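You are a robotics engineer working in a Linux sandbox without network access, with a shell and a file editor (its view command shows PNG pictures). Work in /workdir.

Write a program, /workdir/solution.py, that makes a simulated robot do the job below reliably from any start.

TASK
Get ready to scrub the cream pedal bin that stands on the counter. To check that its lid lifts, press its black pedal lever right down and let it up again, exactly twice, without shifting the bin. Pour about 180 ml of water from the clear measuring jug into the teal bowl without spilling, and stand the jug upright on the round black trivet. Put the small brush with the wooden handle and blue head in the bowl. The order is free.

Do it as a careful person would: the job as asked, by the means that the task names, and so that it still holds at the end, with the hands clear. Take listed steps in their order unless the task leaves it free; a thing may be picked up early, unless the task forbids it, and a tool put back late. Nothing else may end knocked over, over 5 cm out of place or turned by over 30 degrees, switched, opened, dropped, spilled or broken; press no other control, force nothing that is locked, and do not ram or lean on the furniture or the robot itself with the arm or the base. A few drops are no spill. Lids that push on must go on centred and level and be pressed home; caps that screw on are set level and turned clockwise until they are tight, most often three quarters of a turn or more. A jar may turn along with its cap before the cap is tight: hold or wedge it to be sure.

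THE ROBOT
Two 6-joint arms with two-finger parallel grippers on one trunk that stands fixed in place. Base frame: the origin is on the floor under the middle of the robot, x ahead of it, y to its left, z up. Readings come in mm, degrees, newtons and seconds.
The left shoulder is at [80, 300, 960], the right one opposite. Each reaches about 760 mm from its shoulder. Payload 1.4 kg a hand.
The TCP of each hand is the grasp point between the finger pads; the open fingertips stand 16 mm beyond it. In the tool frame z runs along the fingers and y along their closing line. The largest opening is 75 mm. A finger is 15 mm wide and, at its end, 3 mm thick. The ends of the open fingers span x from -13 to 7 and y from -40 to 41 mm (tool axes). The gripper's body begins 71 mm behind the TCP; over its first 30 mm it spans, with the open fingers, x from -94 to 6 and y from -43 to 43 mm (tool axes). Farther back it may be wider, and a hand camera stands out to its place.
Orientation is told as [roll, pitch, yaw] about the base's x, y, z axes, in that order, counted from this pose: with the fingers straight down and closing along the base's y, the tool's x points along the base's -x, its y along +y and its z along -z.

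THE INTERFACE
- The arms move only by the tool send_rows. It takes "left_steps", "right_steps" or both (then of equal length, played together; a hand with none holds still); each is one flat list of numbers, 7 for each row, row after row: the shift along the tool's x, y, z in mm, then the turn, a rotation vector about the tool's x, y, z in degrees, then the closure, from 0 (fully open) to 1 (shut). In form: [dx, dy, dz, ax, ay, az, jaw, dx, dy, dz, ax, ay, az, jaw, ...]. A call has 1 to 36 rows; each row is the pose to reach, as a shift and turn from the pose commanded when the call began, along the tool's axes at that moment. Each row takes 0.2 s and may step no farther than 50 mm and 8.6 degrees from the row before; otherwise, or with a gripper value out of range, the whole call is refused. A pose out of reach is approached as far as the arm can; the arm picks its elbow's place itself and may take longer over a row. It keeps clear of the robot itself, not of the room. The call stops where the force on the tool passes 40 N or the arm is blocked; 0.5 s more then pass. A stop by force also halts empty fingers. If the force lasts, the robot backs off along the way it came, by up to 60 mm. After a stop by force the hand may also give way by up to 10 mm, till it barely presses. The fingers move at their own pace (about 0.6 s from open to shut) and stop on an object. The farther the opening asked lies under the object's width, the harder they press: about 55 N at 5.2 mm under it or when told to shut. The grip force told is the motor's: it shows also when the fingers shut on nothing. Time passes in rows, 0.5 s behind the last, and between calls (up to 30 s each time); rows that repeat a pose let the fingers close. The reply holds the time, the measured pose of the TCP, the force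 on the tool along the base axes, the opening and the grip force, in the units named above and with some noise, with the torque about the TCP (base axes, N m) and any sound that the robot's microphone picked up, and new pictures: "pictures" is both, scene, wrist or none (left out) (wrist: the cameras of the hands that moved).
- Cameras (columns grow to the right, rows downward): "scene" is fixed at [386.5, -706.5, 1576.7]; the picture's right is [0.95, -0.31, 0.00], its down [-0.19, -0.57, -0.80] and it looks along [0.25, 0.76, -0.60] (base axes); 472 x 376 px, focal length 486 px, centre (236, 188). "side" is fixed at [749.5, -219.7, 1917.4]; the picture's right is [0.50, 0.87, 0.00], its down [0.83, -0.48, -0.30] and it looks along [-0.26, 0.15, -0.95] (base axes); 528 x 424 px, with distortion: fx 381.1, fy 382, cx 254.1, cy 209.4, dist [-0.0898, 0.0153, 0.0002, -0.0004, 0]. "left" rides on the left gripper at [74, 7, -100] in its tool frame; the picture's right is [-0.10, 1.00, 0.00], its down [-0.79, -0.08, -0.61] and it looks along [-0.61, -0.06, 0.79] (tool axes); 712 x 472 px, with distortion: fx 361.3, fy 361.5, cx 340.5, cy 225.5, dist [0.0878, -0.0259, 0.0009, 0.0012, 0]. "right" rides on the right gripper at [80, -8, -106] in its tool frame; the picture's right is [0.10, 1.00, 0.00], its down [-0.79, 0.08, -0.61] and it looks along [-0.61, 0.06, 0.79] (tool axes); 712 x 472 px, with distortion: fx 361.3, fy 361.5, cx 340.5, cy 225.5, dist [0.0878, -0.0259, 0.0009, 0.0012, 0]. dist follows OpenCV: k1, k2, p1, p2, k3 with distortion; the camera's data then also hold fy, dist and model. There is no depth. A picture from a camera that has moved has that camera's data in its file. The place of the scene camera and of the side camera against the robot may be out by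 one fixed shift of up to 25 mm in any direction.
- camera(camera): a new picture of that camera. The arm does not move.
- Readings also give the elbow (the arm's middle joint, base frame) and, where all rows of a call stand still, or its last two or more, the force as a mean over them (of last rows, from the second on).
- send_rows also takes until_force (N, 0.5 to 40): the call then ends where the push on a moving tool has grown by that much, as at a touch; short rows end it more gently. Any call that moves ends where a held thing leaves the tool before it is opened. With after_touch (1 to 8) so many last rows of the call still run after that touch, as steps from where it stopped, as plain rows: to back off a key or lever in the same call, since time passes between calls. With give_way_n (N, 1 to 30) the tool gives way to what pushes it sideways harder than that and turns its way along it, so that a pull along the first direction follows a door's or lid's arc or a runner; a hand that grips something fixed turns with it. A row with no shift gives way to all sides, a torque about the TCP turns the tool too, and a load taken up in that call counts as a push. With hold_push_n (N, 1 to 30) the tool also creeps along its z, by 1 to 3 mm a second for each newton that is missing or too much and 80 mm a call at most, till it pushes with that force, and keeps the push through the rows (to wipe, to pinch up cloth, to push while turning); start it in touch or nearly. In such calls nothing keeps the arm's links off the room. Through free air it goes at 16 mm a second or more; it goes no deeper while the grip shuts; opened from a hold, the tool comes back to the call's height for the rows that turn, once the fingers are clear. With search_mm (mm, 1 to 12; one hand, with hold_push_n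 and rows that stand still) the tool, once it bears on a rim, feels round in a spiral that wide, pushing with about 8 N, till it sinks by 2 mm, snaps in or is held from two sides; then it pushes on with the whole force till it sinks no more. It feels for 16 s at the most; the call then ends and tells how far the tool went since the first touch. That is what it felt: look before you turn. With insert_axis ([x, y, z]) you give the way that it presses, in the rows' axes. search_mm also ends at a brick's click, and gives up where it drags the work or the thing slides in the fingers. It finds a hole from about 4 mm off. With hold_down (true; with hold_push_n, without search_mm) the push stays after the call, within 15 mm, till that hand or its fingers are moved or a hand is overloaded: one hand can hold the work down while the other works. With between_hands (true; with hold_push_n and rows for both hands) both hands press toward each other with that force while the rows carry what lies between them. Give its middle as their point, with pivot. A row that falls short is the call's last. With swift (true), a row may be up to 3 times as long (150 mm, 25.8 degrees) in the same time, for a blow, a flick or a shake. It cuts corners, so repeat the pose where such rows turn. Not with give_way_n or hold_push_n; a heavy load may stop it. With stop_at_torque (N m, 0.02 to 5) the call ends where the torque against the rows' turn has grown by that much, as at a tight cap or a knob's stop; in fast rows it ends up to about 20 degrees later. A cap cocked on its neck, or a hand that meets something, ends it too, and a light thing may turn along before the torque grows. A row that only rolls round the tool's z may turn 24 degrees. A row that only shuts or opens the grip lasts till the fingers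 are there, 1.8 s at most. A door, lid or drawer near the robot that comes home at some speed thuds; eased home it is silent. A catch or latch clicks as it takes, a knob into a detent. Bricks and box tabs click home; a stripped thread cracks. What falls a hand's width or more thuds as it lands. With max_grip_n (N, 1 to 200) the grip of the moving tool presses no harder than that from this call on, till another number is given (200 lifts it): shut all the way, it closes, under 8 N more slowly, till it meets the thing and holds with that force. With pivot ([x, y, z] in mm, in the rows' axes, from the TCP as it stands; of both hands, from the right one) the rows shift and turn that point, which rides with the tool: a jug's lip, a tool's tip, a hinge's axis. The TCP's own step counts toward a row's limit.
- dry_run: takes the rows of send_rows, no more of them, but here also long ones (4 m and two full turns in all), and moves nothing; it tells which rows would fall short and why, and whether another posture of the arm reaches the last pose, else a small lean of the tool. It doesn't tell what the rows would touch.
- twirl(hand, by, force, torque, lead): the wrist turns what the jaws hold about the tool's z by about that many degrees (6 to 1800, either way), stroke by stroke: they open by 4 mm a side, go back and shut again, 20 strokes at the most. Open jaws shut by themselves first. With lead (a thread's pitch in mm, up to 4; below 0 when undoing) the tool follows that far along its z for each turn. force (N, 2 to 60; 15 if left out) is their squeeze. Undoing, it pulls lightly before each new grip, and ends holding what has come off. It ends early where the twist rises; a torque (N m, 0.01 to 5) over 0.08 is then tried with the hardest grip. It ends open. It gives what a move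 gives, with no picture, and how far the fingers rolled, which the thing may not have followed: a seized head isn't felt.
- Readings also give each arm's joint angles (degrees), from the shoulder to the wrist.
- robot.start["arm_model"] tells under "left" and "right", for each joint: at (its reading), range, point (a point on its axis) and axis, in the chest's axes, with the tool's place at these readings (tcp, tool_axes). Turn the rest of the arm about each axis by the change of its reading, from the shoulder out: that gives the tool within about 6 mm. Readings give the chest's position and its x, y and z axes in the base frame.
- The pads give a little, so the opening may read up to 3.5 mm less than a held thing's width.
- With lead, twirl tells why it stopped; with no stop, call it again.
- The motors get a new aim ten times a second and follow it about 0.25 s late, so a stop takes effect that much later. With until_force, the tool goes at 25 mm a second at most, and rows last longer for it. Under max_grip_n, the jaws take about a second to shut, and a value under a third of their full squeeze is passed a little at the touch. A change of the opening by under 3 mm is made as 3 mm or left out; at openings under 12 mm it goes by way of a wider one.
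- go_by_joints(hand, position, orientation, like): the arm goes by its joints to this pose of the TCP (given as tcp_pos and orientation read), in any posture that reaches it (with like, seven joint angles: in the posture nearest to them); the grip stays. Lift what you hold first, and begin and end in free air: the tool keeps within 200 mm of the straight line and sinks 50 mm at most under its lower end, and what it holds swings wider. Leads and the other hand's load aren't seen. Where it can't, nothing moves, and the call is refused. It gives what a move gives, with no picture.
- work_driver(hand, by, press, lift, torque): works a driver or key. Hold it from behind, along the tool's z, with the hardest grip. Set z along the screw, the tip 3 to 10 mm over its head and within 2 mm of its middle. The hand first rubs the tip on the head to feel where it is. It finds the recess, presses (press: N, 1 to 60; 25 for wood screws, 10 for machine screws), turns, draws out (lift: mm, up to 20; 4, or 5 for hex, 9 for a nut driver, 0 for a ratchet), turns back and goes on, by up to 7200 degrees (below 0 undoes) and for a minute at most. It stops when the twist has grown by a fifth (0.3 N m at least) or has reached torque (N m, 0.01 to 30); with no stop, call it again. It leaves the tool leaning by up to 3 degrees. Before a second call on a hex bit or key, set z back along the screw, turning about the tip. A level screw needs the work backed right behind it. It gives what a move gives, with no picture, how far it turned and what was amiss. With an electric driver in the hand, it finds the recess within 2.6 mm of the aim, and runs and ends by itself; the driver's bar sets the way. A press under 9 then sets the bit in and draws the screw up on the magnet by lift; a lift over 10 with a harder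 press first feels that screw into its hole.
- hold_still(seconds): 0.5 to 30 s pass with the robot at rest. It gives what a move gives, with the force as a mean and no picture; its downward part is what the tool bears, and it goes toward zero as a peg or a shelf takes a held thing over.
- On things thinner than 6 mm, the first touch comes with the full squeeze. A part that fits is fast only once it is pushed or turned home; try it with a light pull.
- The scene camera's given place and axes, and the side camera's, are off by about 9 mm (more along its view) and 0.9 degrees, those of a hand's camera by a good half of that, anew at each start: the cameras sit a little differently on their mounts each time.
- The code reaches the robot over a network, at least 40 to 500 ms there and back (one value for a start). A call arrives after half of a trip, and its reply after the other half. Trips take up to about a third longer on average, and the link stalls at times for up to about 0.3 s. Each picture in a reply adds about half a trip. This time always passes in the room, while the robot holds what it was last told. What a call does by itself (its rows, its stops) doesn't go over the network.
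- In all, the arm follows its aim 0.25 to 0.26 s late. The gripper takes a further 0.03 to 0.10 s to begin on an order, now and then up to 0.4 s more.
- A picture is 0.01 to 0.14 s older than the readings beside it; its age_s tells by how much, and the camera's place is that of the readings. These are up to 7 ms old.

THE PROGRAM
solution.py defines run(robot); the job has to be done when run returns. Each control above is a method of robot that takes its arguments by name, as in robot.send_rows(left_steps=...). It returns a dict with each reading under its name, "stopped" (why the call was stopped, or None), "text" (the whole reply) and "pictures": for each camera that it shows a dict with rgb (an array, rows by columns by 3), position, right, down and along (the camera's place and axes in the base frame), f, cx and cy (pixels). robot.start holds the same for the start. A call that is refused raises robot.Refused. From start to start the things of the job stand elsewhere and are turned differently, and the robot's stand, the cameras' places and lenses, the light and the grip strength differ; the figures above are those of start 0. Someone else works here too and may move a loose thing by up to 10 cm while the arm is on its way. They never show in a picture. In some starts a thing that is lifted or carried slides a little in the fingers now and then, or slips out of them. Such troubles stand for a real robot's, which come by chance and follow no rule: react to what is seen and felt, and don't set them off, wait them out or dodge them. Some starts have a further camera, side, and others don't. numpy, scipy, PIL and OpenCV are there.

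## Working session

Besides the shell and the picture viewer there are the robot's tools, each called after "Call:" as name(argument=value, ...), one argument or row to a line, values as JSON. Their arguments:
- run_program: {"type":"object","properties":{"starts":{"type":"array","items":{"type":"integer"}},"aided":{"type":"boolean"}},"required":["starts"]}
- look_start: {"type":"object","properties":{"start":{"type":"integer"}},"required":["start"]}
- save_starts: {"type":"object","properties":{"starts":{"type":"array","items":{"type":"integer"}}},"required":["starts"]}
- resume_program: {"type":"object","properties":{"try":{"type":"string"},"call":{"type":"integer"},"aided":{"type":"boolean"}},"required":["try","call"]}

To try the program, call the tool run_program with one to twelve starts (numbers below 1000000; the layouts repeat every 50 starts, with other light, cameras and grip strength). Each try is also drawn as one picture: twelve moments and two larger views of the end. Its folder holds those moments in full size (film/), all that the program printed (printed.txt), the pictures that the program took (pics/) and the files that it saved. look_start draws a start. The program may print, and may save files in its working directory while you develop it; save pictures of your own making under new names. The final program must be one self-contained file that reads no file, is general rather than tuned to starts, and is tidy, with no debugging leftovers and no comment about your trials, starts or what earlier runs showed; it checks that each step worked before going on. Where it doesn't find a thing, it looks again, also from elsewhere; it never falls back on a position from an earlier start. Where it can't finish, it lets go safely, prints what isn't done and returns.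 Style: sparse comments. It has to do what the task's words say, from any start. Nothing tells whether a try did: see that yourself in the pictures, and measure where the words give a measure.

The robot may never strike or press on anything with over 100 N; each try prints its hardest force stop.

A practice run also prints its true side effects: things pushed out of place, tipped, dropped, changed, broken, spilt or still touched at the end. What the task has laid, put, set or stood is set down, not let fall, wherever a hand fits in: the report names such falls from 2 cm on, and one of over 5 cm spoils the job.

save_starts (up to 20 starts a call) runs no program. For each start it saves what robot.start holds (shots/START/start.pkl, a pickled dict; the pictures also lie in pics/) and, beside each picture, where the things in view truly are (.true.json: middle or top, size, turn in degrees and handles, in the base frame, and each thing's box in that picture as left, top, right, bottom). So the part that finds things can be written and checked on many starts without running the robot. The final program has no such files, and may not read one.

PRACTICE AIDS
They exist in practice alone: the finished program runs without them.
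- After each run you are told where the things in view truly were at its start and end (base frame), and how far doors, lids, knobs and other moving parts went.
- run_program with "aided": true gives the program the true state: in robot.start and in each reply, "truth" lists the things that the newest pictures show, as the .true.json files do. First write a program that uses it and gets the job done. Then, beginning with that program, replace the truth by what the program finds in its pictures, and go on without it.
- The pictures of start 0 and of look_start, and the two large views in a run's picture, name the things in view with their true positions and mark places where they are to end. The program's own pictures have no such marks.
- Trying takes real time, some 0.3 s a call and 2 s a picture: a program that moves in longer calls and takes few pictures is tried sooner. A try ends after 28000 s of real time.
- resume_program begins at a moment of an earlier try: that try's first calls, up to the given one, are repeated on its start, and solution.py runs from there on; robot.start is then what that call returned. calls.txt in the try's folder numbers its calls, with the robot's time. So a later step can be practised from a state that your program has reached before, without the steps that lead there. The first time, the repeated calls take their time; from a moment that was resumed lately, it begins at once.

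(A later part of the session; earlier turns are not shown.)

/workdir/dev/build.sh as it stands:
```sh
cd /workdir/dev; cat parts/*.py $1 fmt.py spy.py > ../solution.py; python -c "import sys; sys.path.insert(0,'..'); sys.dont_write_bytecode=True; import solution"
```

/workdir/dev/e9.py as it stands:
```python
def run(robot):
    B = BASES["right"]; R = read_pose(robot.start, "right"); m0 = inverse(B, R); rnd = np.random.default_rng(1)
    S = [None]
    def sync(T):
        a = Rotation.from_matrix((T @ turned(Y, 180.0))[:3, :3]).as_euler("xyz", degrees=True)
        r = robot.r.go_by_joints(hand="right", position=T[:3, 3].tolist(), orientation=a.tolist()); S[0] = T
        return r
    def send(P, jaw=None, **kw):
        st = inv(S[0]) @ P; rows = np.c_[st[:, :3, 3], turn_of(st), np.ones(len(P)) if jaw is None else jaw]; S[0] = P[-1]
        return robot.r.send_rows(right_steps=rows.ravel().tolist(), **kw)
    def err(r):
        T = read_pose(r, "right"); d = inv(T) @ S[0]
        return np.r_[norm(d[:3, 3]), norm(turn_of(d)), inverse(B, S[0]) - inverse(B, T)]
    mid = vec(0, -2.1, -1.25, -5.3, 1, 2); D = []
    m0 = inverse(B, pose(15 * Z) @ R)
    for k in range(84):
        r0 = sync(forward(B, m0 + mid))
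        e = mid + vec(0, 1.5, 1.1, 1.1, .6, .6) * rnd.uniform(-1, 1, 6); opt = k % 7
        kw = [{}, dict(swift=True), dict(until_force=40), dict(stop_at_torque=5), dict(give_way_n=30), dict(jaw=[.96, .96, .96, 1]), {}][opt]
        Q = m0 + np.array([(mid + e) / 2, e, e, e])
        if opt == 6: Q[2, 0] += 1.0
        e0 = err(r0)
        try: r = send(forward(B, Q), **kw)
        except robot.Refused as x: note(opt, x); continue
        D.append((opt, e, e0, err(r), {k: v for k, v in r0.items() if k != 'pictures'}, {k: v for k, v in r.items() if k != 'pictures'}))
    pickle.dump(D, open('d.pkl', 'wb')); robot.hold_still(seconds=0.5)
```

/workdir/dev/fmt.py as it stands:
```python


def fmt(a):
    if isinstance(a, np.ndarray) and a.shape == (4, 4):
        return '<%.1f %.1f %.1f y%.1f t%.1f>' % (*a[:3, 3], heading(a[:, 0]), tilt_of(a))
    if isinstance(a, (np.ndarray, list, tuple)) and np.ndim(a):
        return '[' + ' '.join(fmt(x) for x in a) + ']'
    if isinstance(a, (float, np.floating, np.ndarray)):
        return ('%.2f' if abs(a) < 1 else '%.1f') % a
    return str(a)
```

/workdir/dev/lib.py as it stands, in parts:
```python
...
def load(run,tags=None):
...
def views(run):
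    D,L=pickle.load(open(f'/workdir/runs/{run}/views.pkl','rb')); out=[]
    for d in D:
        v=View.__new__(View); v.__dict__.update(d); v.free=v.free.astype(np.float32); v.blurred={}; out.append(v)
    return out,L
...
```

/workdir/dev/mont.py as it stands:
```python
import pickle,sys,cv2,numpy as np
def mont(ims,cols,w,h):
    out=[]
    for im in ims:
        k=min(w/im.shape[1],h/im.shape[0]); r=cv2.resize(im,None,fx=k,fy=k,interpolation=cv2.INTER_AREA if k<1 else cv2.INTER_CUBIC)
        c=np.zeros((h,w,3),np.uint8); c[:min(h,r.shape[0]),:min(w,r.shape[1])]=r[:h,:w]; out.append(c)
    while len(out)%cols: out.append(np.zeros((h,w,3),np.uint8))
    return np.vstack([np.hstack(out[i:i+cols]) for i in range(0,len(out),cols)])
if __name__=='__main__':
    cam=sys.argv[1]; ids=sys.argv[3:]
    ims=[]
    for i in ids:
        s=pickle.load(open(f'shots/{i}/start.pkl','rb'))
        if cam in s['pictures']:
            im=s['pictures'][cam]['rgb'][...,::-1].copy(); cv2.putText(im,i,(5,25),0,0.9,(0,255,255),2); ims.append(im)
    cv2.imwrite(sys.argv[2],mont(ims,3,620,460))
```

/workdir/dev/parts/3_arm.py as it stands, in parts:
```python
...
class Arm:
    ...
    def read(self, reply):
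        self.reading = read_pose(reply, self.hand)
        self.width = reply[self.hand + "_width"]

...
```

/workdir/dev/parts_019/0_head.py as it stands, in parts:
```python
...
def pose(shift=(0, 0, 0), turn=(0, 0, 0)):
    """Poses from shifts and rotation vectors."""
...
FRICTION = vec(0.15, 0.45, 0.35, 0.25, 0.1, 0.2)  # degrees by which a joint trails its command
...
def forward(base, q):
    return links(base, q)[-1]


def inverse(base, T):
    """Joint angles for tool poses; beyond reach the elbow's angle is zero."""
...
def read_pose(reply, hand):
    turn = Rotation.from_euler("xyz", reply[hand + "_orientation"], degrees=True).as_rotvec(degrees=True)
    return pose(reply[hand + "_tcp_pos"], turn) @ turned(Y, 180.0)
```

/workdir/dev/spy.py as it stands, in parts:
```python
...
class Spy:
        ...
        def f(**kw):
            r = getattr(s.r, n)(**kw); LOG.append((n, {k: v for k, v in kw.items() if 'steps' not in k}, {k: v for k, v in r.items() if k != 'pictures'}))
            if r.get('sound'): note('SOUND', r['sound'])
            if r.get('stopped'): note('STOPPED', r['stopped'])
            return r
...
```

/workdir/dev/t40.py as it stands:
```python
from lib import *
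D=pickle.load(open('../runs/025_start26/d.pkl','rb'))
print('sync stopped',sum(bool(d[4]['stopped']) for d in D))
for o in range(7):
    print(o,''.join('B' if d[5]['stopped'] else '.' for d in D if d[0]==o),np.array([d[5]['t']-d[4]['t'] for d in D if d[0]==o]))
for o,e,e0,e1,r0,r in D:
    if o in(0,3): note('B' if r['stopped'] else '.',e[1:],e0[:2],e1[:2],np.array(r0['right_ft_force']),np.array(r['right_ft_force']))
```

```bash
cd /workdir/dev; sh build.sh; head -5 ../runs/025_start26/notes.txt | cut -c1-200; python t40.py
```

```text
1/-1 cpu 0 time 452.9 
sync stopped 0
0 ..BBBB.BB.B. [1.6 1.6 2.1 2.1 2.1 2.  1.6 2.1 2.  1.6 2.1 1.6]
1 BBBBBBBBBBB. [2.2 2.2 2.2 2.1 2.1 2.1 2.  2.2 2.1 2.1 2.1 1.5]
2 B.B.BBBBB.B. [2.1 1.6 2.1 1.6 2.  2.2 2.5 2.1 2.1 1.6 2.2 2. ]
3 BB.B.BBBBBBB [2.1 2.2 1.6 2.  1.6 2.1 2.1 2.1 2.  2.2 2.1 2. ]
4 B.BB.BBB.BBB [2.  1.5 2.1 2.1 1.6 2.1 2.1 2.  1.6 2.1 2.1 2.1]
5 BBBBBBBB...B [2.1 2.1 2.1 2.1 2.1 2.2 2.1 2.1 1.6 1.6 1.6 2.2]
6 .BBBB.BBB... [1.6 2.1 2.1 2.1 2.1 1.5 2.  2.1 2.1 1.6 1.6 1.8]
. [-0.75 -2.0 -4.3 0.77 1.9] [58.5 9.2] [49.7 8.3] [-13.5 -3.3 -9.8] [-7.2 -2.1 -6.2]
B [-2.8 -0.70 -5.8 0.98 2.6] [79.3 11.6] [100.1 16.8] [8.7 2.8 -5.5] [-0.50 0.50 -0.20]
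. [-2.8 -0.50 -5.3 1.0 2.3] [61.7 9.2] [63.5 9.5] [-0.70 0.30 -6.8] [8.6 2.2 -3.3]
B [-3.6 -0.93 -4.8 1.4 1.7] [56.6 9.2] [102.5 16.8] [-5.2 -0.90 -5.6] [1.1 0.70 -2.7]
B [-3.4 -0.53 -6.0 0.85 1.8] [80.6 11.6] [102.5 17.0] [3.9 1.9 -6.7] [0.10 0.90 -1.9]
. [-1.7 -0.57 -5.6 1.1 1.6] [76.5 11.2] [65.4 9.7] [-1.1 -0.10 -6.9] [7.6 2.2 -4.1]
B [-3.0 -1.7 -5.7 0.78 2.1] [77.6 11.6] [107.3 17.4] [-6.1 -2.4 -9.9] [1.5 0.80 -2.2]
B [-1.2 -1.7 -4.7 1.0 1.6] [65.1 9.9] [85.9 14.2] [8.5 2.2 -3.2] [-1.5 -0.10 -0.50]
B [-0.64 -0.68 -5.6 1.2 1.9] [77.3 11.2] [76.8 12.9] [-0.30 -0.20 -6.9] [-1.4 0.00 -0.70]
. [-2.8 -0.48 -5.1 1.4 2.2] [76.6 11.2] [66.7 9.9] [-3.4 -1.4 -7.5] [8.4 2.2 -3.2]
B [-0.71 -1.2 -4.7 1.0 2.1] [80.4 11.6] [78.7 12.8] [-2.2 0.80 -7.2] [-1.4 -0.50 -1.7]
B [-3.1 -1.9 -5.2 0.94 2.5] [75.1 11.0] [109.4 17.7] [-4.4 -1.3 -7.5] [0.90 0.20 -2.0]
. [-1.5 -2.0 -5.6 0.42 1.5] [60.5 9.7] [56.0 9.2] [-4.4 -0.30 -5.4] [-5.7 -0.90 -5.6]
B [-2.4 -1.6 -4.5 0.90 1.5] [65.9 10.3] [90.6 14.3] [-1.0 -0.80 -8.5] [-2.3 -0.30 -1.4]
B [-0.76 -1.6 -4.7 0.48 1.6] [79.4 11.7] [76.3 12.0] [-1.4 -0.40 -9.0] [-3.1 -1.5 -1.6]
B [-2.8 -1.5 -4.3 1.2 2.1] [77.6 11.4] [93.8 14.7] [0.40 0.20 -7.9] [-0.50 -2.0 -1.0]
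B [-3.2 -0.58 -4.6 0.61 2.2] [72.6 10.9] [91.4 14.4] [-0.70 -0.20 -9.1] [-2.0 -0.50 -1.7]
B [-2.1 -1.5 -5.0 1.00 1.4] [72.5 10.7] [90.6 13.9] [0.00 0.10 -6.4] [-1.5 -1.7 -1.0]
. [-1.1 -1.6 -4.3 1.4 2.6] [69.4 10.7] [53.5 8.9] [-7.6 -2.2 -8.9] [-2.0 -0.60 -5.6]
B [-2.2 -1.7 -5.8 1.5 2.6] [67.6 10.2] [96.2 15.6] [2.5 0.50 -5.0] [-1.7 -0.70 -0.80]
B [-2.3 -1.4 -4.8 0.77 2.0] [66.2 10.2] [89.9 14.6] [-3.6 -1.1 -7.0] [-0.70 -0.30 -1.5]
B [-2.4 -2.0 -5.2 1.1 1.6] [77.5 11.6] [97.9 15.2] [2.4 0.90 -7.3] [-1.7 -0.50 -1.4]
. [-0.71 -1.8 -4.8 1.6 2.3] [62.9 9.6] [53.9 8.9] [6.2 2.0 -3.5] [-4.3 -1.1 -7.0]
B [-2.3 -1.8 -6.4 0.75 2.3] [72.6 10.3] [96.8 15.4] [-3.1 -0.70 -7.6] [-1.7 -0.30 -0.80]
```

```bash
cd /workdir/dev; cat > t41.py <<'E'
from lib import *
D=pickle.load(open('../runs/025_start26/d.pkl','rb'))
print(sorted((round(float(norm(d[5]['right_ft_force'])),1),int(d[3][0])) for d in D if not d[5]['stopped']))
for run in ('014_start0','014_start8','019_start5','019_start17','019_start24','019_start26','020_start26','020_start29','020_start55','020_start102'):
    V,L=views(run); F=lambda held:sorted((round(float(norm(r[k['hand']+'_ft_force'])),1),i+1) for i,(n,k,r) in enumerate(L) if n=='send_rows' and 'hand' in k and (k['held']=='jug')==held)[::-1]
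    print(run,'jug',F(True)[:5],'other',F(False)[:2])
# which commanded errors get blocked
e=np.array([d[1][1:] for d in D]); b=np.array([bool(d[5]['stopped']) for d in D]); print(e[~b][:,:3].round(1).tolist())
E
python t41.py
```

```text
[(6.0, 53), (6.2, 55), (6.4, 56), (6.9, 60), (7.7, 61), (8.0, 55), (8.3, 53), (8.5, 59), (8.7, 56), (8.7, 61), (8.7, 67), (8.9, 57), (8.9, 65), (9.3, 65), (9.3, 66), (9.5, 63), (9.5, 66), (9.6, 65), (9.7, 49), (10.3, 63), (10.6, 66), (10.9, 73), (14.5, 64)]
014_start0 jug [(13.2, 78), (13.1, 83), (10.0, 103), (9.6, 131), (9.4, 95)] other [(12.2, 52), (10.4, 166)]
014_start8 jug [(8.6, 68), (8.4, 79), (8.4, 75), (8.3, 74), (8.2, 103)] other [(8.7, 9), (7.3, 27)]
019_start5 jug [(13.3, 122), (12.6, 103), (12.5, 129), (9.9, 75), (9.8, 149)] other [(9.3, 93), (9.0, 9)]
019_start17 jug [(15.7, 94), (10.9, 92), (10.1, 74), (9.1, 95), (8.7, 96)] other [(12.9, 119), (11.8, 61)]
019_start24 jug [(13.2, 72), (11.0, 69), (10.5, 71), (10.1, 68), (9.6, 92)] other [(10.3, 135), (7.9, 122)]
019_start26 jug [(12.0, 67), (11.3, 93), (10.0, 68), (9.9, 96), (9.4, 72)] other [(14.3, 110), (12.3, 64)]
020_start26 jug [(14.3, 102), (10.1, 86), (7.9, 100), (7.8, 110), (7.1, 98)] other [(14.1, 131), (13.5, 52)]
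020_start29 jug [(11.5, 93), (10.5, 68), (8.9, 81), (8.3, 88), (8.2, 67)] other [(11.1, 101), (10.1, 152)]
020_start55 jug [(9.6, 112), (8.9, 95), (6.9, 97), (6.6, 94), (6.5, 122)] other [(14.2, 132), (11.4, 138)]
020_start102 jug [(13.5, 74), (8.4, 81), (8.1, 85), (7.2, 78), (7.0, 92)] other [(11.1, 145), (9.3, 27)]
[[-0.7, -2.0, -4.3], [-2.0, -1.3, -6.3], [-2.8, -0.5, -5.3], [-3.4, -0.5, -4.5], [-1.7, -0.6, -4.3], [-1.7, -0.6, -5.6], [-2.1, -2.2, -5.3], [-2.8, -0.5, -5.1], [-1.3, -2.3, -5.4], [-3.3, -0.7, -5.0], [-1.5, -2.0, -5.6], [-3.4, -0.5, -4.6], [-2.3, -1.4, -5.0], [-1.1, -1.6, -4.3], [-1.7, -1.5, -4.2], [-2.5, -0.2, -6.0], [-3.0, -0.2, -4.8], [-0.9, -2.0, -4.7], [-0.8, -2.3, -6.0], [-0.7, -1.8, -4.8], [-1.4, -0.6, -5.8], [-0.9, -0.4, -6.2], [-1.6, -1.4, -6.3]]
```

```bash
cd /workdir/dev; python - <<'E'
s=open('e9.py').read(); s=s[:s.index('    m0 = inverse(B, pose(15')]
s+='''    lo, hi = m0, inverse(B, pose(30 * Z) @ R); at = lo
    sync(forward(B, m0 + mid))
    for ease, n in ((2.4, 1), (2.0, 1), (2.0, 3), (1.5, 1), (1.0, 1), (0.5, 1)):
        for k in range(12):
            to = (hi, hi, lo)[k % 3]
            if to is not at: sense = np.clip((to - at) / 0.4, -1, 1)
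            Q = np.linspace(at, to, 5)[[1, 2, 3, 4, 4, 4]] + mid + 2 * FRICTION * sense
            r = send(forward(B, np.vstack([Q] + [to + mid - ease * FRICTION * np.sign(mid)] * n))); at = to
            D.append((ease, n, k % 3, bool(r["stopped"]), err(r), (read_pose(r, "right") - forward(B, to))[2, 3]))
            if r["stopped"]:
                sync(forward(B, to + mid)); robot.r.hold_still(seconds=3)
    pickle.dump(D, open('d.pkl', 'wb')); robot.hold_still(seconds=0.5)
'''
open('e9.py','w').write(s)
E
sh build.sh e9.py; cat > t40.py <<'E'
from lib import *
D=pickle.load(open('../runs/026_start26/d.pkl','rb'))
for a in range(0,len(D),12):
    print(D[a][:2],*['usd'[d[2]]+('B' if d[3] else '%.0f/%.1f(%+.0f)'%(*d[4][:2],d[5])) for d in D[a:a+12]])
E
```

```text
(no output)
```

Call:
resume_program(
  try="020_start26",
  call=86,
)

```text
start 26: the program ran to its end; ended at 440 s after 102 calls; force stops 0; side effects: water jug is still touched; picture: runs/026_start26/film.png
truly, at the start (base frame, mm): pedal middle [570.0, 350.0, 954.0], turned to -0.0 degrees (shut 0.0, open 6.0); measuring jug middle [730.0, -65.0, 987.0], turned -90.0 degrees; teal bowl middle [630.0, 130.0, 949.0], turned -90.0 degrees; trivet top [544.0, -167.0, 933.0], turned -90.0 degrees; pastry brush middle [550.0, 52.0, 921.0], turned 0.0 degrees; trivet middle [544.0, -167.0, 924.0], turned -90.0 degrees; mushroom gills middle [563.0, -434.0, 940.0], turned -90.0 degrees; mushroom gills middle [571.0, -424.0, 940.0], turned -90.0 degrees; mushroom gills middle [562.0, -456.0, 940.0], turned -90.0 degrees; mushroom gills middle [590.0, -421.0, 940.0], turned -90.0 degrees; mushroom gills middle [566.0, -472.0, 940.0], turned -90.0 degrees; portobello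 mushroom middle [590.0, -450.0, 933.0], turned -90.0 degrees; mushroom gills middle [609.0, -424.0, 940.0], turned -90.0 degrees; mushroom stem middle [590.0, -450.0, 951.0], turned -90.0 degrees; mushroom gills middle [578.0, -478.0, 940.0], turned -90.0 degrees; mushroom gills middle [617.0, -434.0, 940.0], turned -90.0 degrees
truly, at the end (base frame, mm): pedal middle [570.0, 350.0, 954.0], turned to -0.0 degrees (shut 0.0, open 6.0); measuring jug middle [679.0, -62.0, 1003.0], turned -70.0 degrees; teal bowl middle [630.0, 130.0, 949.0], turned -90.0 degrees; trivet top [544.0, -167.0, 933.0], turned -90.0 degrees; pastry brush middle [550.0, 52.0, 921.0], turned 0.0 degrees; trivet middle [544.0, -167.0, 924.0], turned -90.0 degrees; bamboo cutting board middle [975.0, -70.0, 924.0], turned -90.0 degrees; mushroom gills middle [609.0, -424.0, 940.0], turned -90.0 degrees; mushroom gills middle [590.0, -421.0, 940.0], turned -90.0 degrees; mushroom gills middle [617.0, -434.0, 940.0], turned -90.0 degrees; mushroom gills middle [571.0, -424.0, 940.0], turned -90.0 degrees; mushroom gills middle [618.0, -456.0, 940.0], turned -90.0 degrees; mushroom stem middle [590.0, -450.0, 951.0], turned -90.0 degrees; mushroom gills middle [563.0, -434.0, 940.0], turned -90.0 degrees; portobello mushroom middle [590.0, -450.0, 933.0], turned -90.0 degrees; mushroom gills middle [614.0, -472.0, 940.0], turned -90.0 degrees
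truly, parts that move: pedal turns from 0 (shut) to 6 (open) degrees: -0 at the start, -0 to -0 on the way, -0 at the end
```

```bash
cd /workdir/dev; sh build.sh; python t40.py
```

```text
(2.4, 1) u43/7.4(-10) s44/7.6(-10) d46/7.8(-12) u40/7.1(-6) s47/8.3(-13) d47/8.0(-13) u40/7.0(-6) s50/8.4(-16) dB u47/7.7(-12) s49/8.1(-15) d45/7.6(-11)
(2.0, 1) u42/7.4(-4) s44/7.8(-6) d47/7.9(-9) u44/7.5(-7) s49/8.2(-12) d48/7.8(-10) u44/7.6(-7) s45/7.8(-8) dB u40/7.3(-3) s49/8.1(-12) d51/8.6(-13)
(2.0, 3) u45/7.7(-7) s44/7.7(-7) dB u44/7.5(-6) s43/7.7(-6) d49/8.4(-11) uB s49/8.4(-12) dB u42/7.6(-5) sB d50/8.5(-12)
(1.5, 1) u50/8.3(-8) s48/8.2(-6) d52/8.5(-10) u43/7.6(-2) s44/8.0(-3) d50/8.3(-8) u45/7.7(-3) s49/8.1(-7) d52/8.3(-10) u46/7.8(-4) s48/8.1(-6) d54/8.6(-12)
(1.0, 1) u51/8.4(-5) s50/8.5(-4) d56/8.9(-9) uB sB d56/8.9(-10) u47/8.1(-1) s50/8.4(-4) dB u50/8.2(-4) s51/8.6(-5) dB
(0.5, 1) u50/8.2(+0) s51/8.3(-0) dB u52/8.6(-2) s52/8.7(-2) dB uB s64/9.9(-13) dB u51/8.4(+0) s51/8.5(-0) d59/9.4(-8)
```

```bash
cd /workdir; wc -l dev/parts/*
```

```text
  200 dev/parts/0_head.py
  207 dev/parts/1_view.py
  331 dev/parts/2_shapes.py
  219 dev/parts/3_arm.py
  222 dev/parts/4_scene.py
  363 dev/parts/5_job.py
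 1542 total
```

```bash
cd /workdir; cat dev/parts/0_head.py dev/parts/3_arm.py
```

```text
"""Try the bin's pedal twice, pour 180 ml into the bowl, stand the jug on the trivet
and lay the brush in the bowl.

Lengths are in mm and angles in degrees; poses are 4x4 matrices in the base frame.
"""
from contextlib import suppress
from functools import cached_property

import cv2
import numpy as np
from numpy.linalg import inv, norm
from scipy.spatial.distance import cdist
from scipy.spatial.transform import Rotation

COUNTER = 915.0
POUR_ML = 180.0
X, Y, Z = np.eye(3)


class Trouble(Exception):
    """A step has not worked."""


# ---------------------------------------------------------------- geometry

def sin(degrees):
    return np.sin(np.radians(degrees))


def cos(degrees):
    return np.cos(np.radians(degrees))


def heading(v):
    return np.degrees(np.arctan2(v[..., 1], v[..., 0]))


def wrap(degrees):
    return (degrees + 180) % 360 - 180


def unit(v):
    return v / (norm(v, axis=-1, keepdims=True) + 1e-9)


def vec(*parts):
    return np.stack(np.broadcast_arrays(*parts), -1).astype(float)


def grid(*axes):
    return vec(*np.meshgrid(*axes, indexing="ij")).reshape(-1, len(axes))


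def pose(shift=(0, 0, 0), turn=(0, 0, 0)):
    """Poses from shifts and rotation vectors."""
    shift, turn = np.broadcast_arrays(np.asarray(shift, float), np.radians(turn))
    T = np.zeros(shift.shape[:-1] + (4, 4))
    T[..., :3, :3] = Rotation.from_rotvec(turn.reshape(-1, 3).copy()).as_matrix().reshape(shift.shape + (3,))
    T[..., :3, 3] = shift
    T[..., 3, 3] = 1
    return T


def turn_of(T):
    return Rotation.from_matrix(T[..., :3, :3]).as_rotvec(degrees=True)


def tilt_of(T):
    return np.degrees(np.arccos(np.clip(T[..., 2, 2], -1, 1)))


def turned(axis, degrees):
    return pose(turn=np.multiply.outer(degrees, axis))


def standing(x, y, yaw=0.0, z=COUNTER):
    return pose(vec(x, y, z), vec(0, 0, yaw))


def carry(T, points):
    """Points given in the frames T, in the frame that T is given in."""
    points = np.asarray(points, float)
    if points.ndim == 1:
        return T[..., :3, :3] @ points + T[..., :3, 3]
    return points @ np.swapaxes(T[..., :3, :3], -1, -2) + T[..., None, :3, 3]


def tool(place, yaw, lean, roll=0.0):
    """A hand whose fingers lean from straight down toward the heading yaw."""
    return pose(place, vec(0, 0, yaw)) @ turned(Y, 180.0 - lean) @ turned(Z, roll)


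def between(A, B, mm, degrees):
    """Even steps from A, which is left out, to B."""
    shift, turn = B[:3, 3] - A[:3, 3], turn_of(inv(A) @ B)
    count = int(max(1, np.ceil(norm(shift) / mm), np.ceil(norm(turn) / degrees)))
    share = np.arange(1, count + 1)[:, None] / count
    return pose(share * shift) @ A @ pose(turn=share * turn)


def through(poses, mm, degrees):
    return np.concatenate([between(A, B, mm, degrees) for A, B in zip(poses, poses[1:])])


def robust_fit(residuals, x, sigma, scales):
    """Least squares that shuts out ever smaller outliers, with a prior around zero."""
    for scale in scales:
        r = residuals(x)
        J = np.array([residuals(x + 1e-3 * step) - r for step in np.eye(len(x))]).T / 1e-3
        JW = J.T / (1 + (r / scale) ** 2) ** 2 / scale
        x = x - np.linalg.solve(JW @ J + np.diag(sigma ** -2.0), JW @ r + x / sigma ** 2)
    return x


def climb(score, x, spread, rounds=14, count=120):
    """The best parameters near x and their score; score takes many sets at once."""
    random = np.random.default_rng(0)
    best = mean = np.array(x, float)
    cover = np.diag(np.square(spread, dtype=float))
    for _ in range(rounds):
        trials = np.vstack([best, mean, random.multivariate_normal(mean, cover, count)])
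        scores = score(trials)
        elite = trials[np.argsort(-scores)[:count // 8]]
        cover = 0.3 * cover + 0.7 * (elite - mean).T @ (elite - mean) / len(elite)
        best, mean = elite[0], elite.mean(0)
    return best, scores.max()


def peaks(score, trials, count, apart):
    """The best of the trials, no two of them nearer than apart in all parameters."""
    scores = np.concatenate([score(part) for part in np.array_split(trials, len(trials) // 500 + 1)])
    found = []
    while len(found) < count and np.isfinite(scores).any():
        found.append(trials[scores.argmax()])
        scores[(abs(trials - found[-1]) < apart).all(1)] = -np.inf
    return found


# -------------------------------------------------------------- kinematics

BASES = {"left": vec(60, 300, 960), "right": vec(60, -300, 960)}
SHOULDER, UPPER_ARM, FOREARM, WRIST = 20.0, 264.0, 252.2, 74.0
TCP = vec(43.8, 0, 166.4)
CHAIN = ((0 * Z, Z), (SHOULDER * X, Y), (UPPER_ARM * Z, Y), (FOREARM * Z, Y), (WRIST * Z, -X), (0 * Z, Z))
LOWEST = vec(-100, -70, 18, -74, -88, -118)
HIGHEST = vec(100, 118, 158, 101, 88, 118)
STIFFNESS = vec(80, 80, 80, 10, 10, 10) * 1000 * np.pi / 180  # N mm per degree
FRICTION = vec(0.15, 0.45, 0.35, 0.25, 0.1, 0.2)  # degrees by which a joint trails its command


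def links(base, q):
    """The frames of the six joints and of the tool."""
    T, frames = pose(base), []
    for (shift, axis), angle in zip(CHAIN, np.moveaxis(q, -1, 0)):
        T = T @ pose(shift, np.multiply.outer(angle, axis))
        frames.append(T)
    return frames + [T @ pose(TCP)]


def forward(base, q):
    return links(base, q)[-1]


def inverse(base, T):
    """Joint angles for tool poses; beyond reach the elbow's angle is zero."""
    x, z = T[..., :3, 0], T[..., :3, 2]
    wrist = carry(T, -TCP) - base
    swing = heading(wrist)
    out, across = vec(cos(swing), sin(swing), 0), vec(-sin(swing), cos(swing), 0)
    pitch = heading(vec(z[..., 2], (z * out).sum(-1))) % 360
    side = np.degrees(np.arcsin(np.clip((z * across).sum(-1), -1, 1)))
    hinge = cos(pitch)[..., None] * out - sin(pitch)[..., None] * Z
    roll = heading(vec((hinge * x).sum(-1), (np.cross(hinge, x) * z).sum(-1)))
    span = vec(wrist[..., 2] - WRIST * cos(pitch), (wrist * out).sum(-1) - WRIST * sin(pitch) - SHOULDER)
    bend = ((span ** 2).sum(-1) - UPPER_ARM ** 2 - FOREARM ** 2) / (2 * UPPER_ARM * FOREARM)
    elbow = np.degrees(np.arccos(np.clip(bend, -1, 1)))
    shoulder = heading(span) - heading(vec(UPPER_ARM + FOREARM * cos(elbow), FOREARM * sin(elbow)))
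    return vec(swing, shoulder, elbow, pitch - shoulder - elbow, side, roll)


def joint_room(q):
    return np.minimum(q - LOWEST, HIGHEST - q).min(-1)


def give(base, q, load):
    """How far the soft joints yield; load tells a force and where it acts from the tool's pose."""
    *joints, T = links(base, q)
    force, at = load(T)
    levers = [np.cross(J[..., :3, :3] @ axis, at - J[..., :3, 3]) for J, (_, axis) in zip(joints, CHAIN)]
    return vec(*((lever * force).sum(-1) for lever in levers)) / STIFFNESS


def droop(q):
    """What the hand's own weight adds to the joints' angles, unseen by the motors."""
    return vec(0, 1.7, -1.4, 0.9, 0.3, 0) * give(0 * Z, q, lambda T: (-Z, carry(T, (-44, 0, -110))))


def read_pose(reply, hand):
    turn = Rotation.from_euler("xyz", reply[hand + "_orientation"], degrees=True).as_rotvec(degrees=True)
    return pose(reply[hand + "_tcp_pos"], turn) @ turned(Y, 180.0)


# -------------------------------------------------------------------- arms

OPEN = 75.0
JOINT_DOUBT = vec(0.6, 0.6, 0.6, 2.0, 2.0, 4.0)
BASE_DOUBT = vec(4, 4, 2)
PLAY = vec(0.2, 0.12, 0.12, 0.2, 0.2, 0.3)

# Balls (x, y, z, radius) that cover a shut finger and the rest of the hand, in the tool frame.
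FINGER_BALLS = np.array([(0, 1, 11, 6), (-5, 0, -4, 11), (-14, 0, -24, 18), (-11, 7, -54, 20), (-40, 6, -50, 20),
                         (-72, 6, -58, 20)], float)
HAND_BALLS = np.array([(-22, 16, -88, 29), (-22, -16, -88, 29), (-66, 16, -88, 29), (-66, -16, -88, 29),
                       (-44, 0, -128, 38), (-44, 0, -166, 40), (-96, 0, -166, 38),
                       (86, 0, -116, 16), (55, 0, -125, 18), (20, 0, -130, 20)], float)
FINGERTIP = vec(5.5, 0, 16.3)


class Arm:
    """One arm, steered by its true joint angles: its sag and friction are allowed for."""

    def __init__(self, robot, hand):
        self.robot, self.hand = robot, hand
        self.side = 1 if hand == "left" else -1
        self.base, self.offset = BASES[hand], np.zeros(6)
        self.trim, self.sense = np.zeros(6), np.zeros(6)
        self.opening, self.rest = OPEN, COUNTER
        self.held = self.hold = self.first_hold = self.release = self.blank = None
        self.way_out = []
        self.read(robot.start)
        self.sent, self.aim = self.reading, self.q
        self.mount = self.given_mount = inv(self.reading) @ View(robot.start["pictures"][hand]).T

    def read(self, reply):
        self.reading = read_pose(reply, self.hand)
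        self.width = reply[self.hand + "_width"]

    @property
    def joints(self):
        motors = inverse(BASES[self.hand], self.reading)
        return motors + droop(motors)

    @property
    def q(self):
        return self.joints + self.offset

    @property
    def T(self):
        return forward(self.base, self.q)

    @property
    def goal(self):
        return forward(self.base, self.aim)

    def solve(self, T):
        return inverse(self.base, T)

    def balls(self, q, opening=None):
        _, upper, fore, wrist, _, _, T = links(self.base, q)
        finger = FINGER_BALLS + vec(0, (self.width if opening is None else opening) / 2, 0, 0)
        parts = [(T, finger), (T, finger * vec(1, -1, 1, 1)), (T, HAND_BALLS), (wrist, balls(grid(0, 0, (0, 40)), 42)),
                 (fore, balls(grid(-30, 0, (10, 70, 130, 190)), 50)), (upper, balls(grid(0, 0, (140, 200)), 40))]
        if self.held:
            parts.append((T @ self.hold, self.held.skin))
        return np.concatenate([carry_balls(*part) for part in parts], -2)

    def orders(self, q, push=0.0):
        """The joint angles to ask for in order to stand at q, with the held thing or pushing down."""
        def load(T):
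            if not self.held:
                return np.multiply.outer(push, Z), carry(T, FINGERTIP)
            newtons, at = self.held.weight(T @ self.hold)
            aloft = np.clip(((T @ self.hold)[..., 2:3, 3] - self.rest) / 8, 0, 1)
            return -newtons * aloft * Z, at

        return q - self.offset - droop(q) - give(self.base, q, load)

    @property
    def friction(self):
        return FRICTION * (self.held.drag if self.held else 1)

    def play(self, way, push=0.0):
        """Go through these joint angles, a row each."""
        orders, leads = self.orders(way, push), []
        for q in way:
            self.sense = np.clip(self.sense + (q - self.aim) / 0.4, -1, 1)
            self.trim = self.trim * np.exp(-abs(q - self.aim).max() / 25)
            self.aim = q
            leads.append(self.trim + self.friction * self.sense)
        for part in np.array_split(np.arange(len(way)), -(-len(way) // 30)):
            last = part[-1]
            rows = (orders + leads)[[*part, last]]
            if self.held:
                # A loaded arm trails so far that it counts as blocked, unless friction bears a share at the end.
                eased = orders[last] + 0.1 * (way[last] - self.offset - orders[last])
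                rows = np.vstack([rows, *[rows[-1]] * 2, *[eased] * 3])
            self.send(through([self.sent, *forward(BASES[self.hand], rows)], 48, 8.3))
        if self.held and self.width < self.held.widths[0]:
            raise Trouble(f"the {self.held.name} slipped from the fingers")

    def send(self, poses):
        for part in np.array_split(poses, -(-len(poses) // 36)):
            steps = inv(self.sent) @ part
            rows = np.c_[steps[:, :3, 3], turn_of(steps), np.full(len(part), 1 - self.opening / OPEN)]
            reply = self.robot.send_rows(**{self.hand + "_steps": rows.ravel().tolist()})
            self.read(reply)
            self.sent = part[-1]
            if reply["stopped"]:
                self.resume()
                raise Trouble(reply["stopped"])

    def resume(self):
        """A stop leaves the ordered pose unknown, so order one outright."""
        self.sent, self.aim, self.trim = self.reading, self.q, np.zeros(6)
        if self.held and self.width >= self.held.widths[0]:
            self.sent = forward(BASES[self.hand], self.orders(self.q))
        angles = Rotation.from_matrix((self.sent @ turned(Y, 180.0))[:3, :3]).as_euler("xyz", degrees=True)
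        try:
            self.read(self.robot.go_by_joints(hand=self.hand, position=self.sent[:3, 3].tolist(), orientation=angles.tolist()))
        except self.robot.Refused as e:
            note("REFUSED", e)
            self.sent = self.reading

    def stay(self, rows=1):
        self.play(np.tile(self.aim, (rows, 1)))

    def move(self, *poses, mm=25, degrees=5):
        """Go along straight lines."""
        way = self.solve(through([self.goal, *poses], mm, degrees))
        if joint_room(way[-1]) < -8:
            raise Trouble(f"the {self.hand} arm cannot reach far enough")
        self.play(way)

    def settle(self, mm=2.0, degrees=0.7):
        """Trim the orders until the arm stands where it is aimed."""
        for _ in range(7):
            miss = inv(self.goal) @ self.T
            if norm(miss[:3, 3]) < mm and norm(turn_of(miss)) < degrees:
                break
            lead = self.friction * self.sense + 0.8 * (self.aim - self.q)
            self.sense = np.clip(lead / self.friction, -1, 1)
            self.trim = np.clip(self.trim + lead - self.friction * self.sense, -2.5, 2.5)
            self.stay()

    def grip(self, opening):
        self.opening = opening
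        self.stay(5)

    def back_out(self):
        way, self.way_out = self.way_out, []
        if way:
            self.move(*way, mm=9)

    def picture(self):
        view = View(self.robot.camera(camera=self.hand)["pictures"][self.hand])
        self.reading = view.T @ inv(self.given_mount)
        view.arm, view.joints, view.width = self, self.joints, self.width
        return view

    def adopt(self, view):
        """Give a picture of this arm its true mount, and leave the hand out of it."""
        view.T = forward(self.base, view.joints + self.offset) @ self.mount
        view.hide(PALM, self.mount)
        for side in (1, -1):
            view.hide((FINGER + view.width / 2 * Y) * vec(1, side, 1), self.mount)


def apartness(a, b):
    return norm(a.eye - b.eye) + 400 * norm(a.T[:3, 2] - b.T[:3, 2]) + 1e3 * (norm(a.eye - b.eye) < 12)


def calibrate(arms, views):
    """Find the errors of the arms' readings, and the views' true poses, from spots that the views share."""
    which = np.array([arms.index(view.arm) for view in views])
    joints, mounts = np.array([v.joints for v in views]), np.array([v.arm.mount for v in views])
    bases = np.array([BASES[arm.hand] for arm in arms])
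    apart = np.array([[apartness(a, b) for a in views] for b in views])
    ties = Ties(views, sorted({(min(a, b), max(a, b)) for a in range(len(views)) for b in np.argsort(apart[a])[:5]}))
    if len(ties.rays) < 100:
        raise Trouble("the hands' cameras show too little to steer by")

    def cameras(x):
        errors, play = x[:18].reshape(2, 9)[which], x[18:].reshape(-1, 6)
        return forward(bases[which] + errors[:, 6:], joints + errors[:, :6] + play) @ mounts

    sigma = np.r_[np.tile(np.r_[JOINT_DOUBT, BASE_DOUBT], 2), np.tile(PLAY, len(views))]
    x = robust_fit(lambda x: ties.errors(cameras(x)), 0 * sigma, sigma, (60, 20, 6, 2, 1))
    for scales in ((20, 5, 2, 1), (2, 1, 1)):
        ties.find_counter(cameras(x))
        x = robust_fit(lambda x: ties.errors(cameras(x)), x, sigma, scales)
    for arm, base, errors in zip(arms, bases, x[:18].reshape(2, 9)):
        arm.aim = arm.aim + errors[:6] - arm.offset
        arm.offset, arm.base = errors[:6], base + errors[6:]
    for view, T in zip(views, cameras(x)):
        view.T = T
    note("calibrate", x[:9], x[9:18], len(ties.rays), ties.on_counter.sum())


def relocate(view, known):
    """Correct the pose of a new view, and its arm's offsets, by the known views; tell whether that worked."""
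    arm = view.arm
    near = sorted(known, key=lambda other: apartness(view, other))[:5]
    ties = Ties([view] + near, [(0, k + 1) for k in range(len(near))])
    if len(ties.rays) < 50:
        note("relocate: few", len(ties.rays))
        return False

    def cameras(x):
        return np.array([forward(arm.base, view.joints + arm.offset + x) @ arm.mount] + [other.T for other in near])

    x = robust_fit(lambda x: ties.errors(cameras(x)), np.zeros(6), 1.5 * PLAY, (10, 4, 2, 1, 1))
    ties.find_counter(cameras(x), 3)
    x = robust_fit(lambda x: ties.errors(cameras(x)), x, 1.5 * PLAY, (2, 1, 1))
    note("relocate", arm.hand, x, len(ties.rays), ties.on_counter.sum(), np.median(abs(ties.errors(cameras(x)))), (cameras(x)[0] - view.T)[:3, 3])
    if np.median(abs(ties.errors(cameras(x)))) > 0.8 or abs(x / PLAY).max() > 8:
        return False
    view.T = cameras(x)[0]
    arm.offset = arm.offset + 0.7 * x
    return True
```

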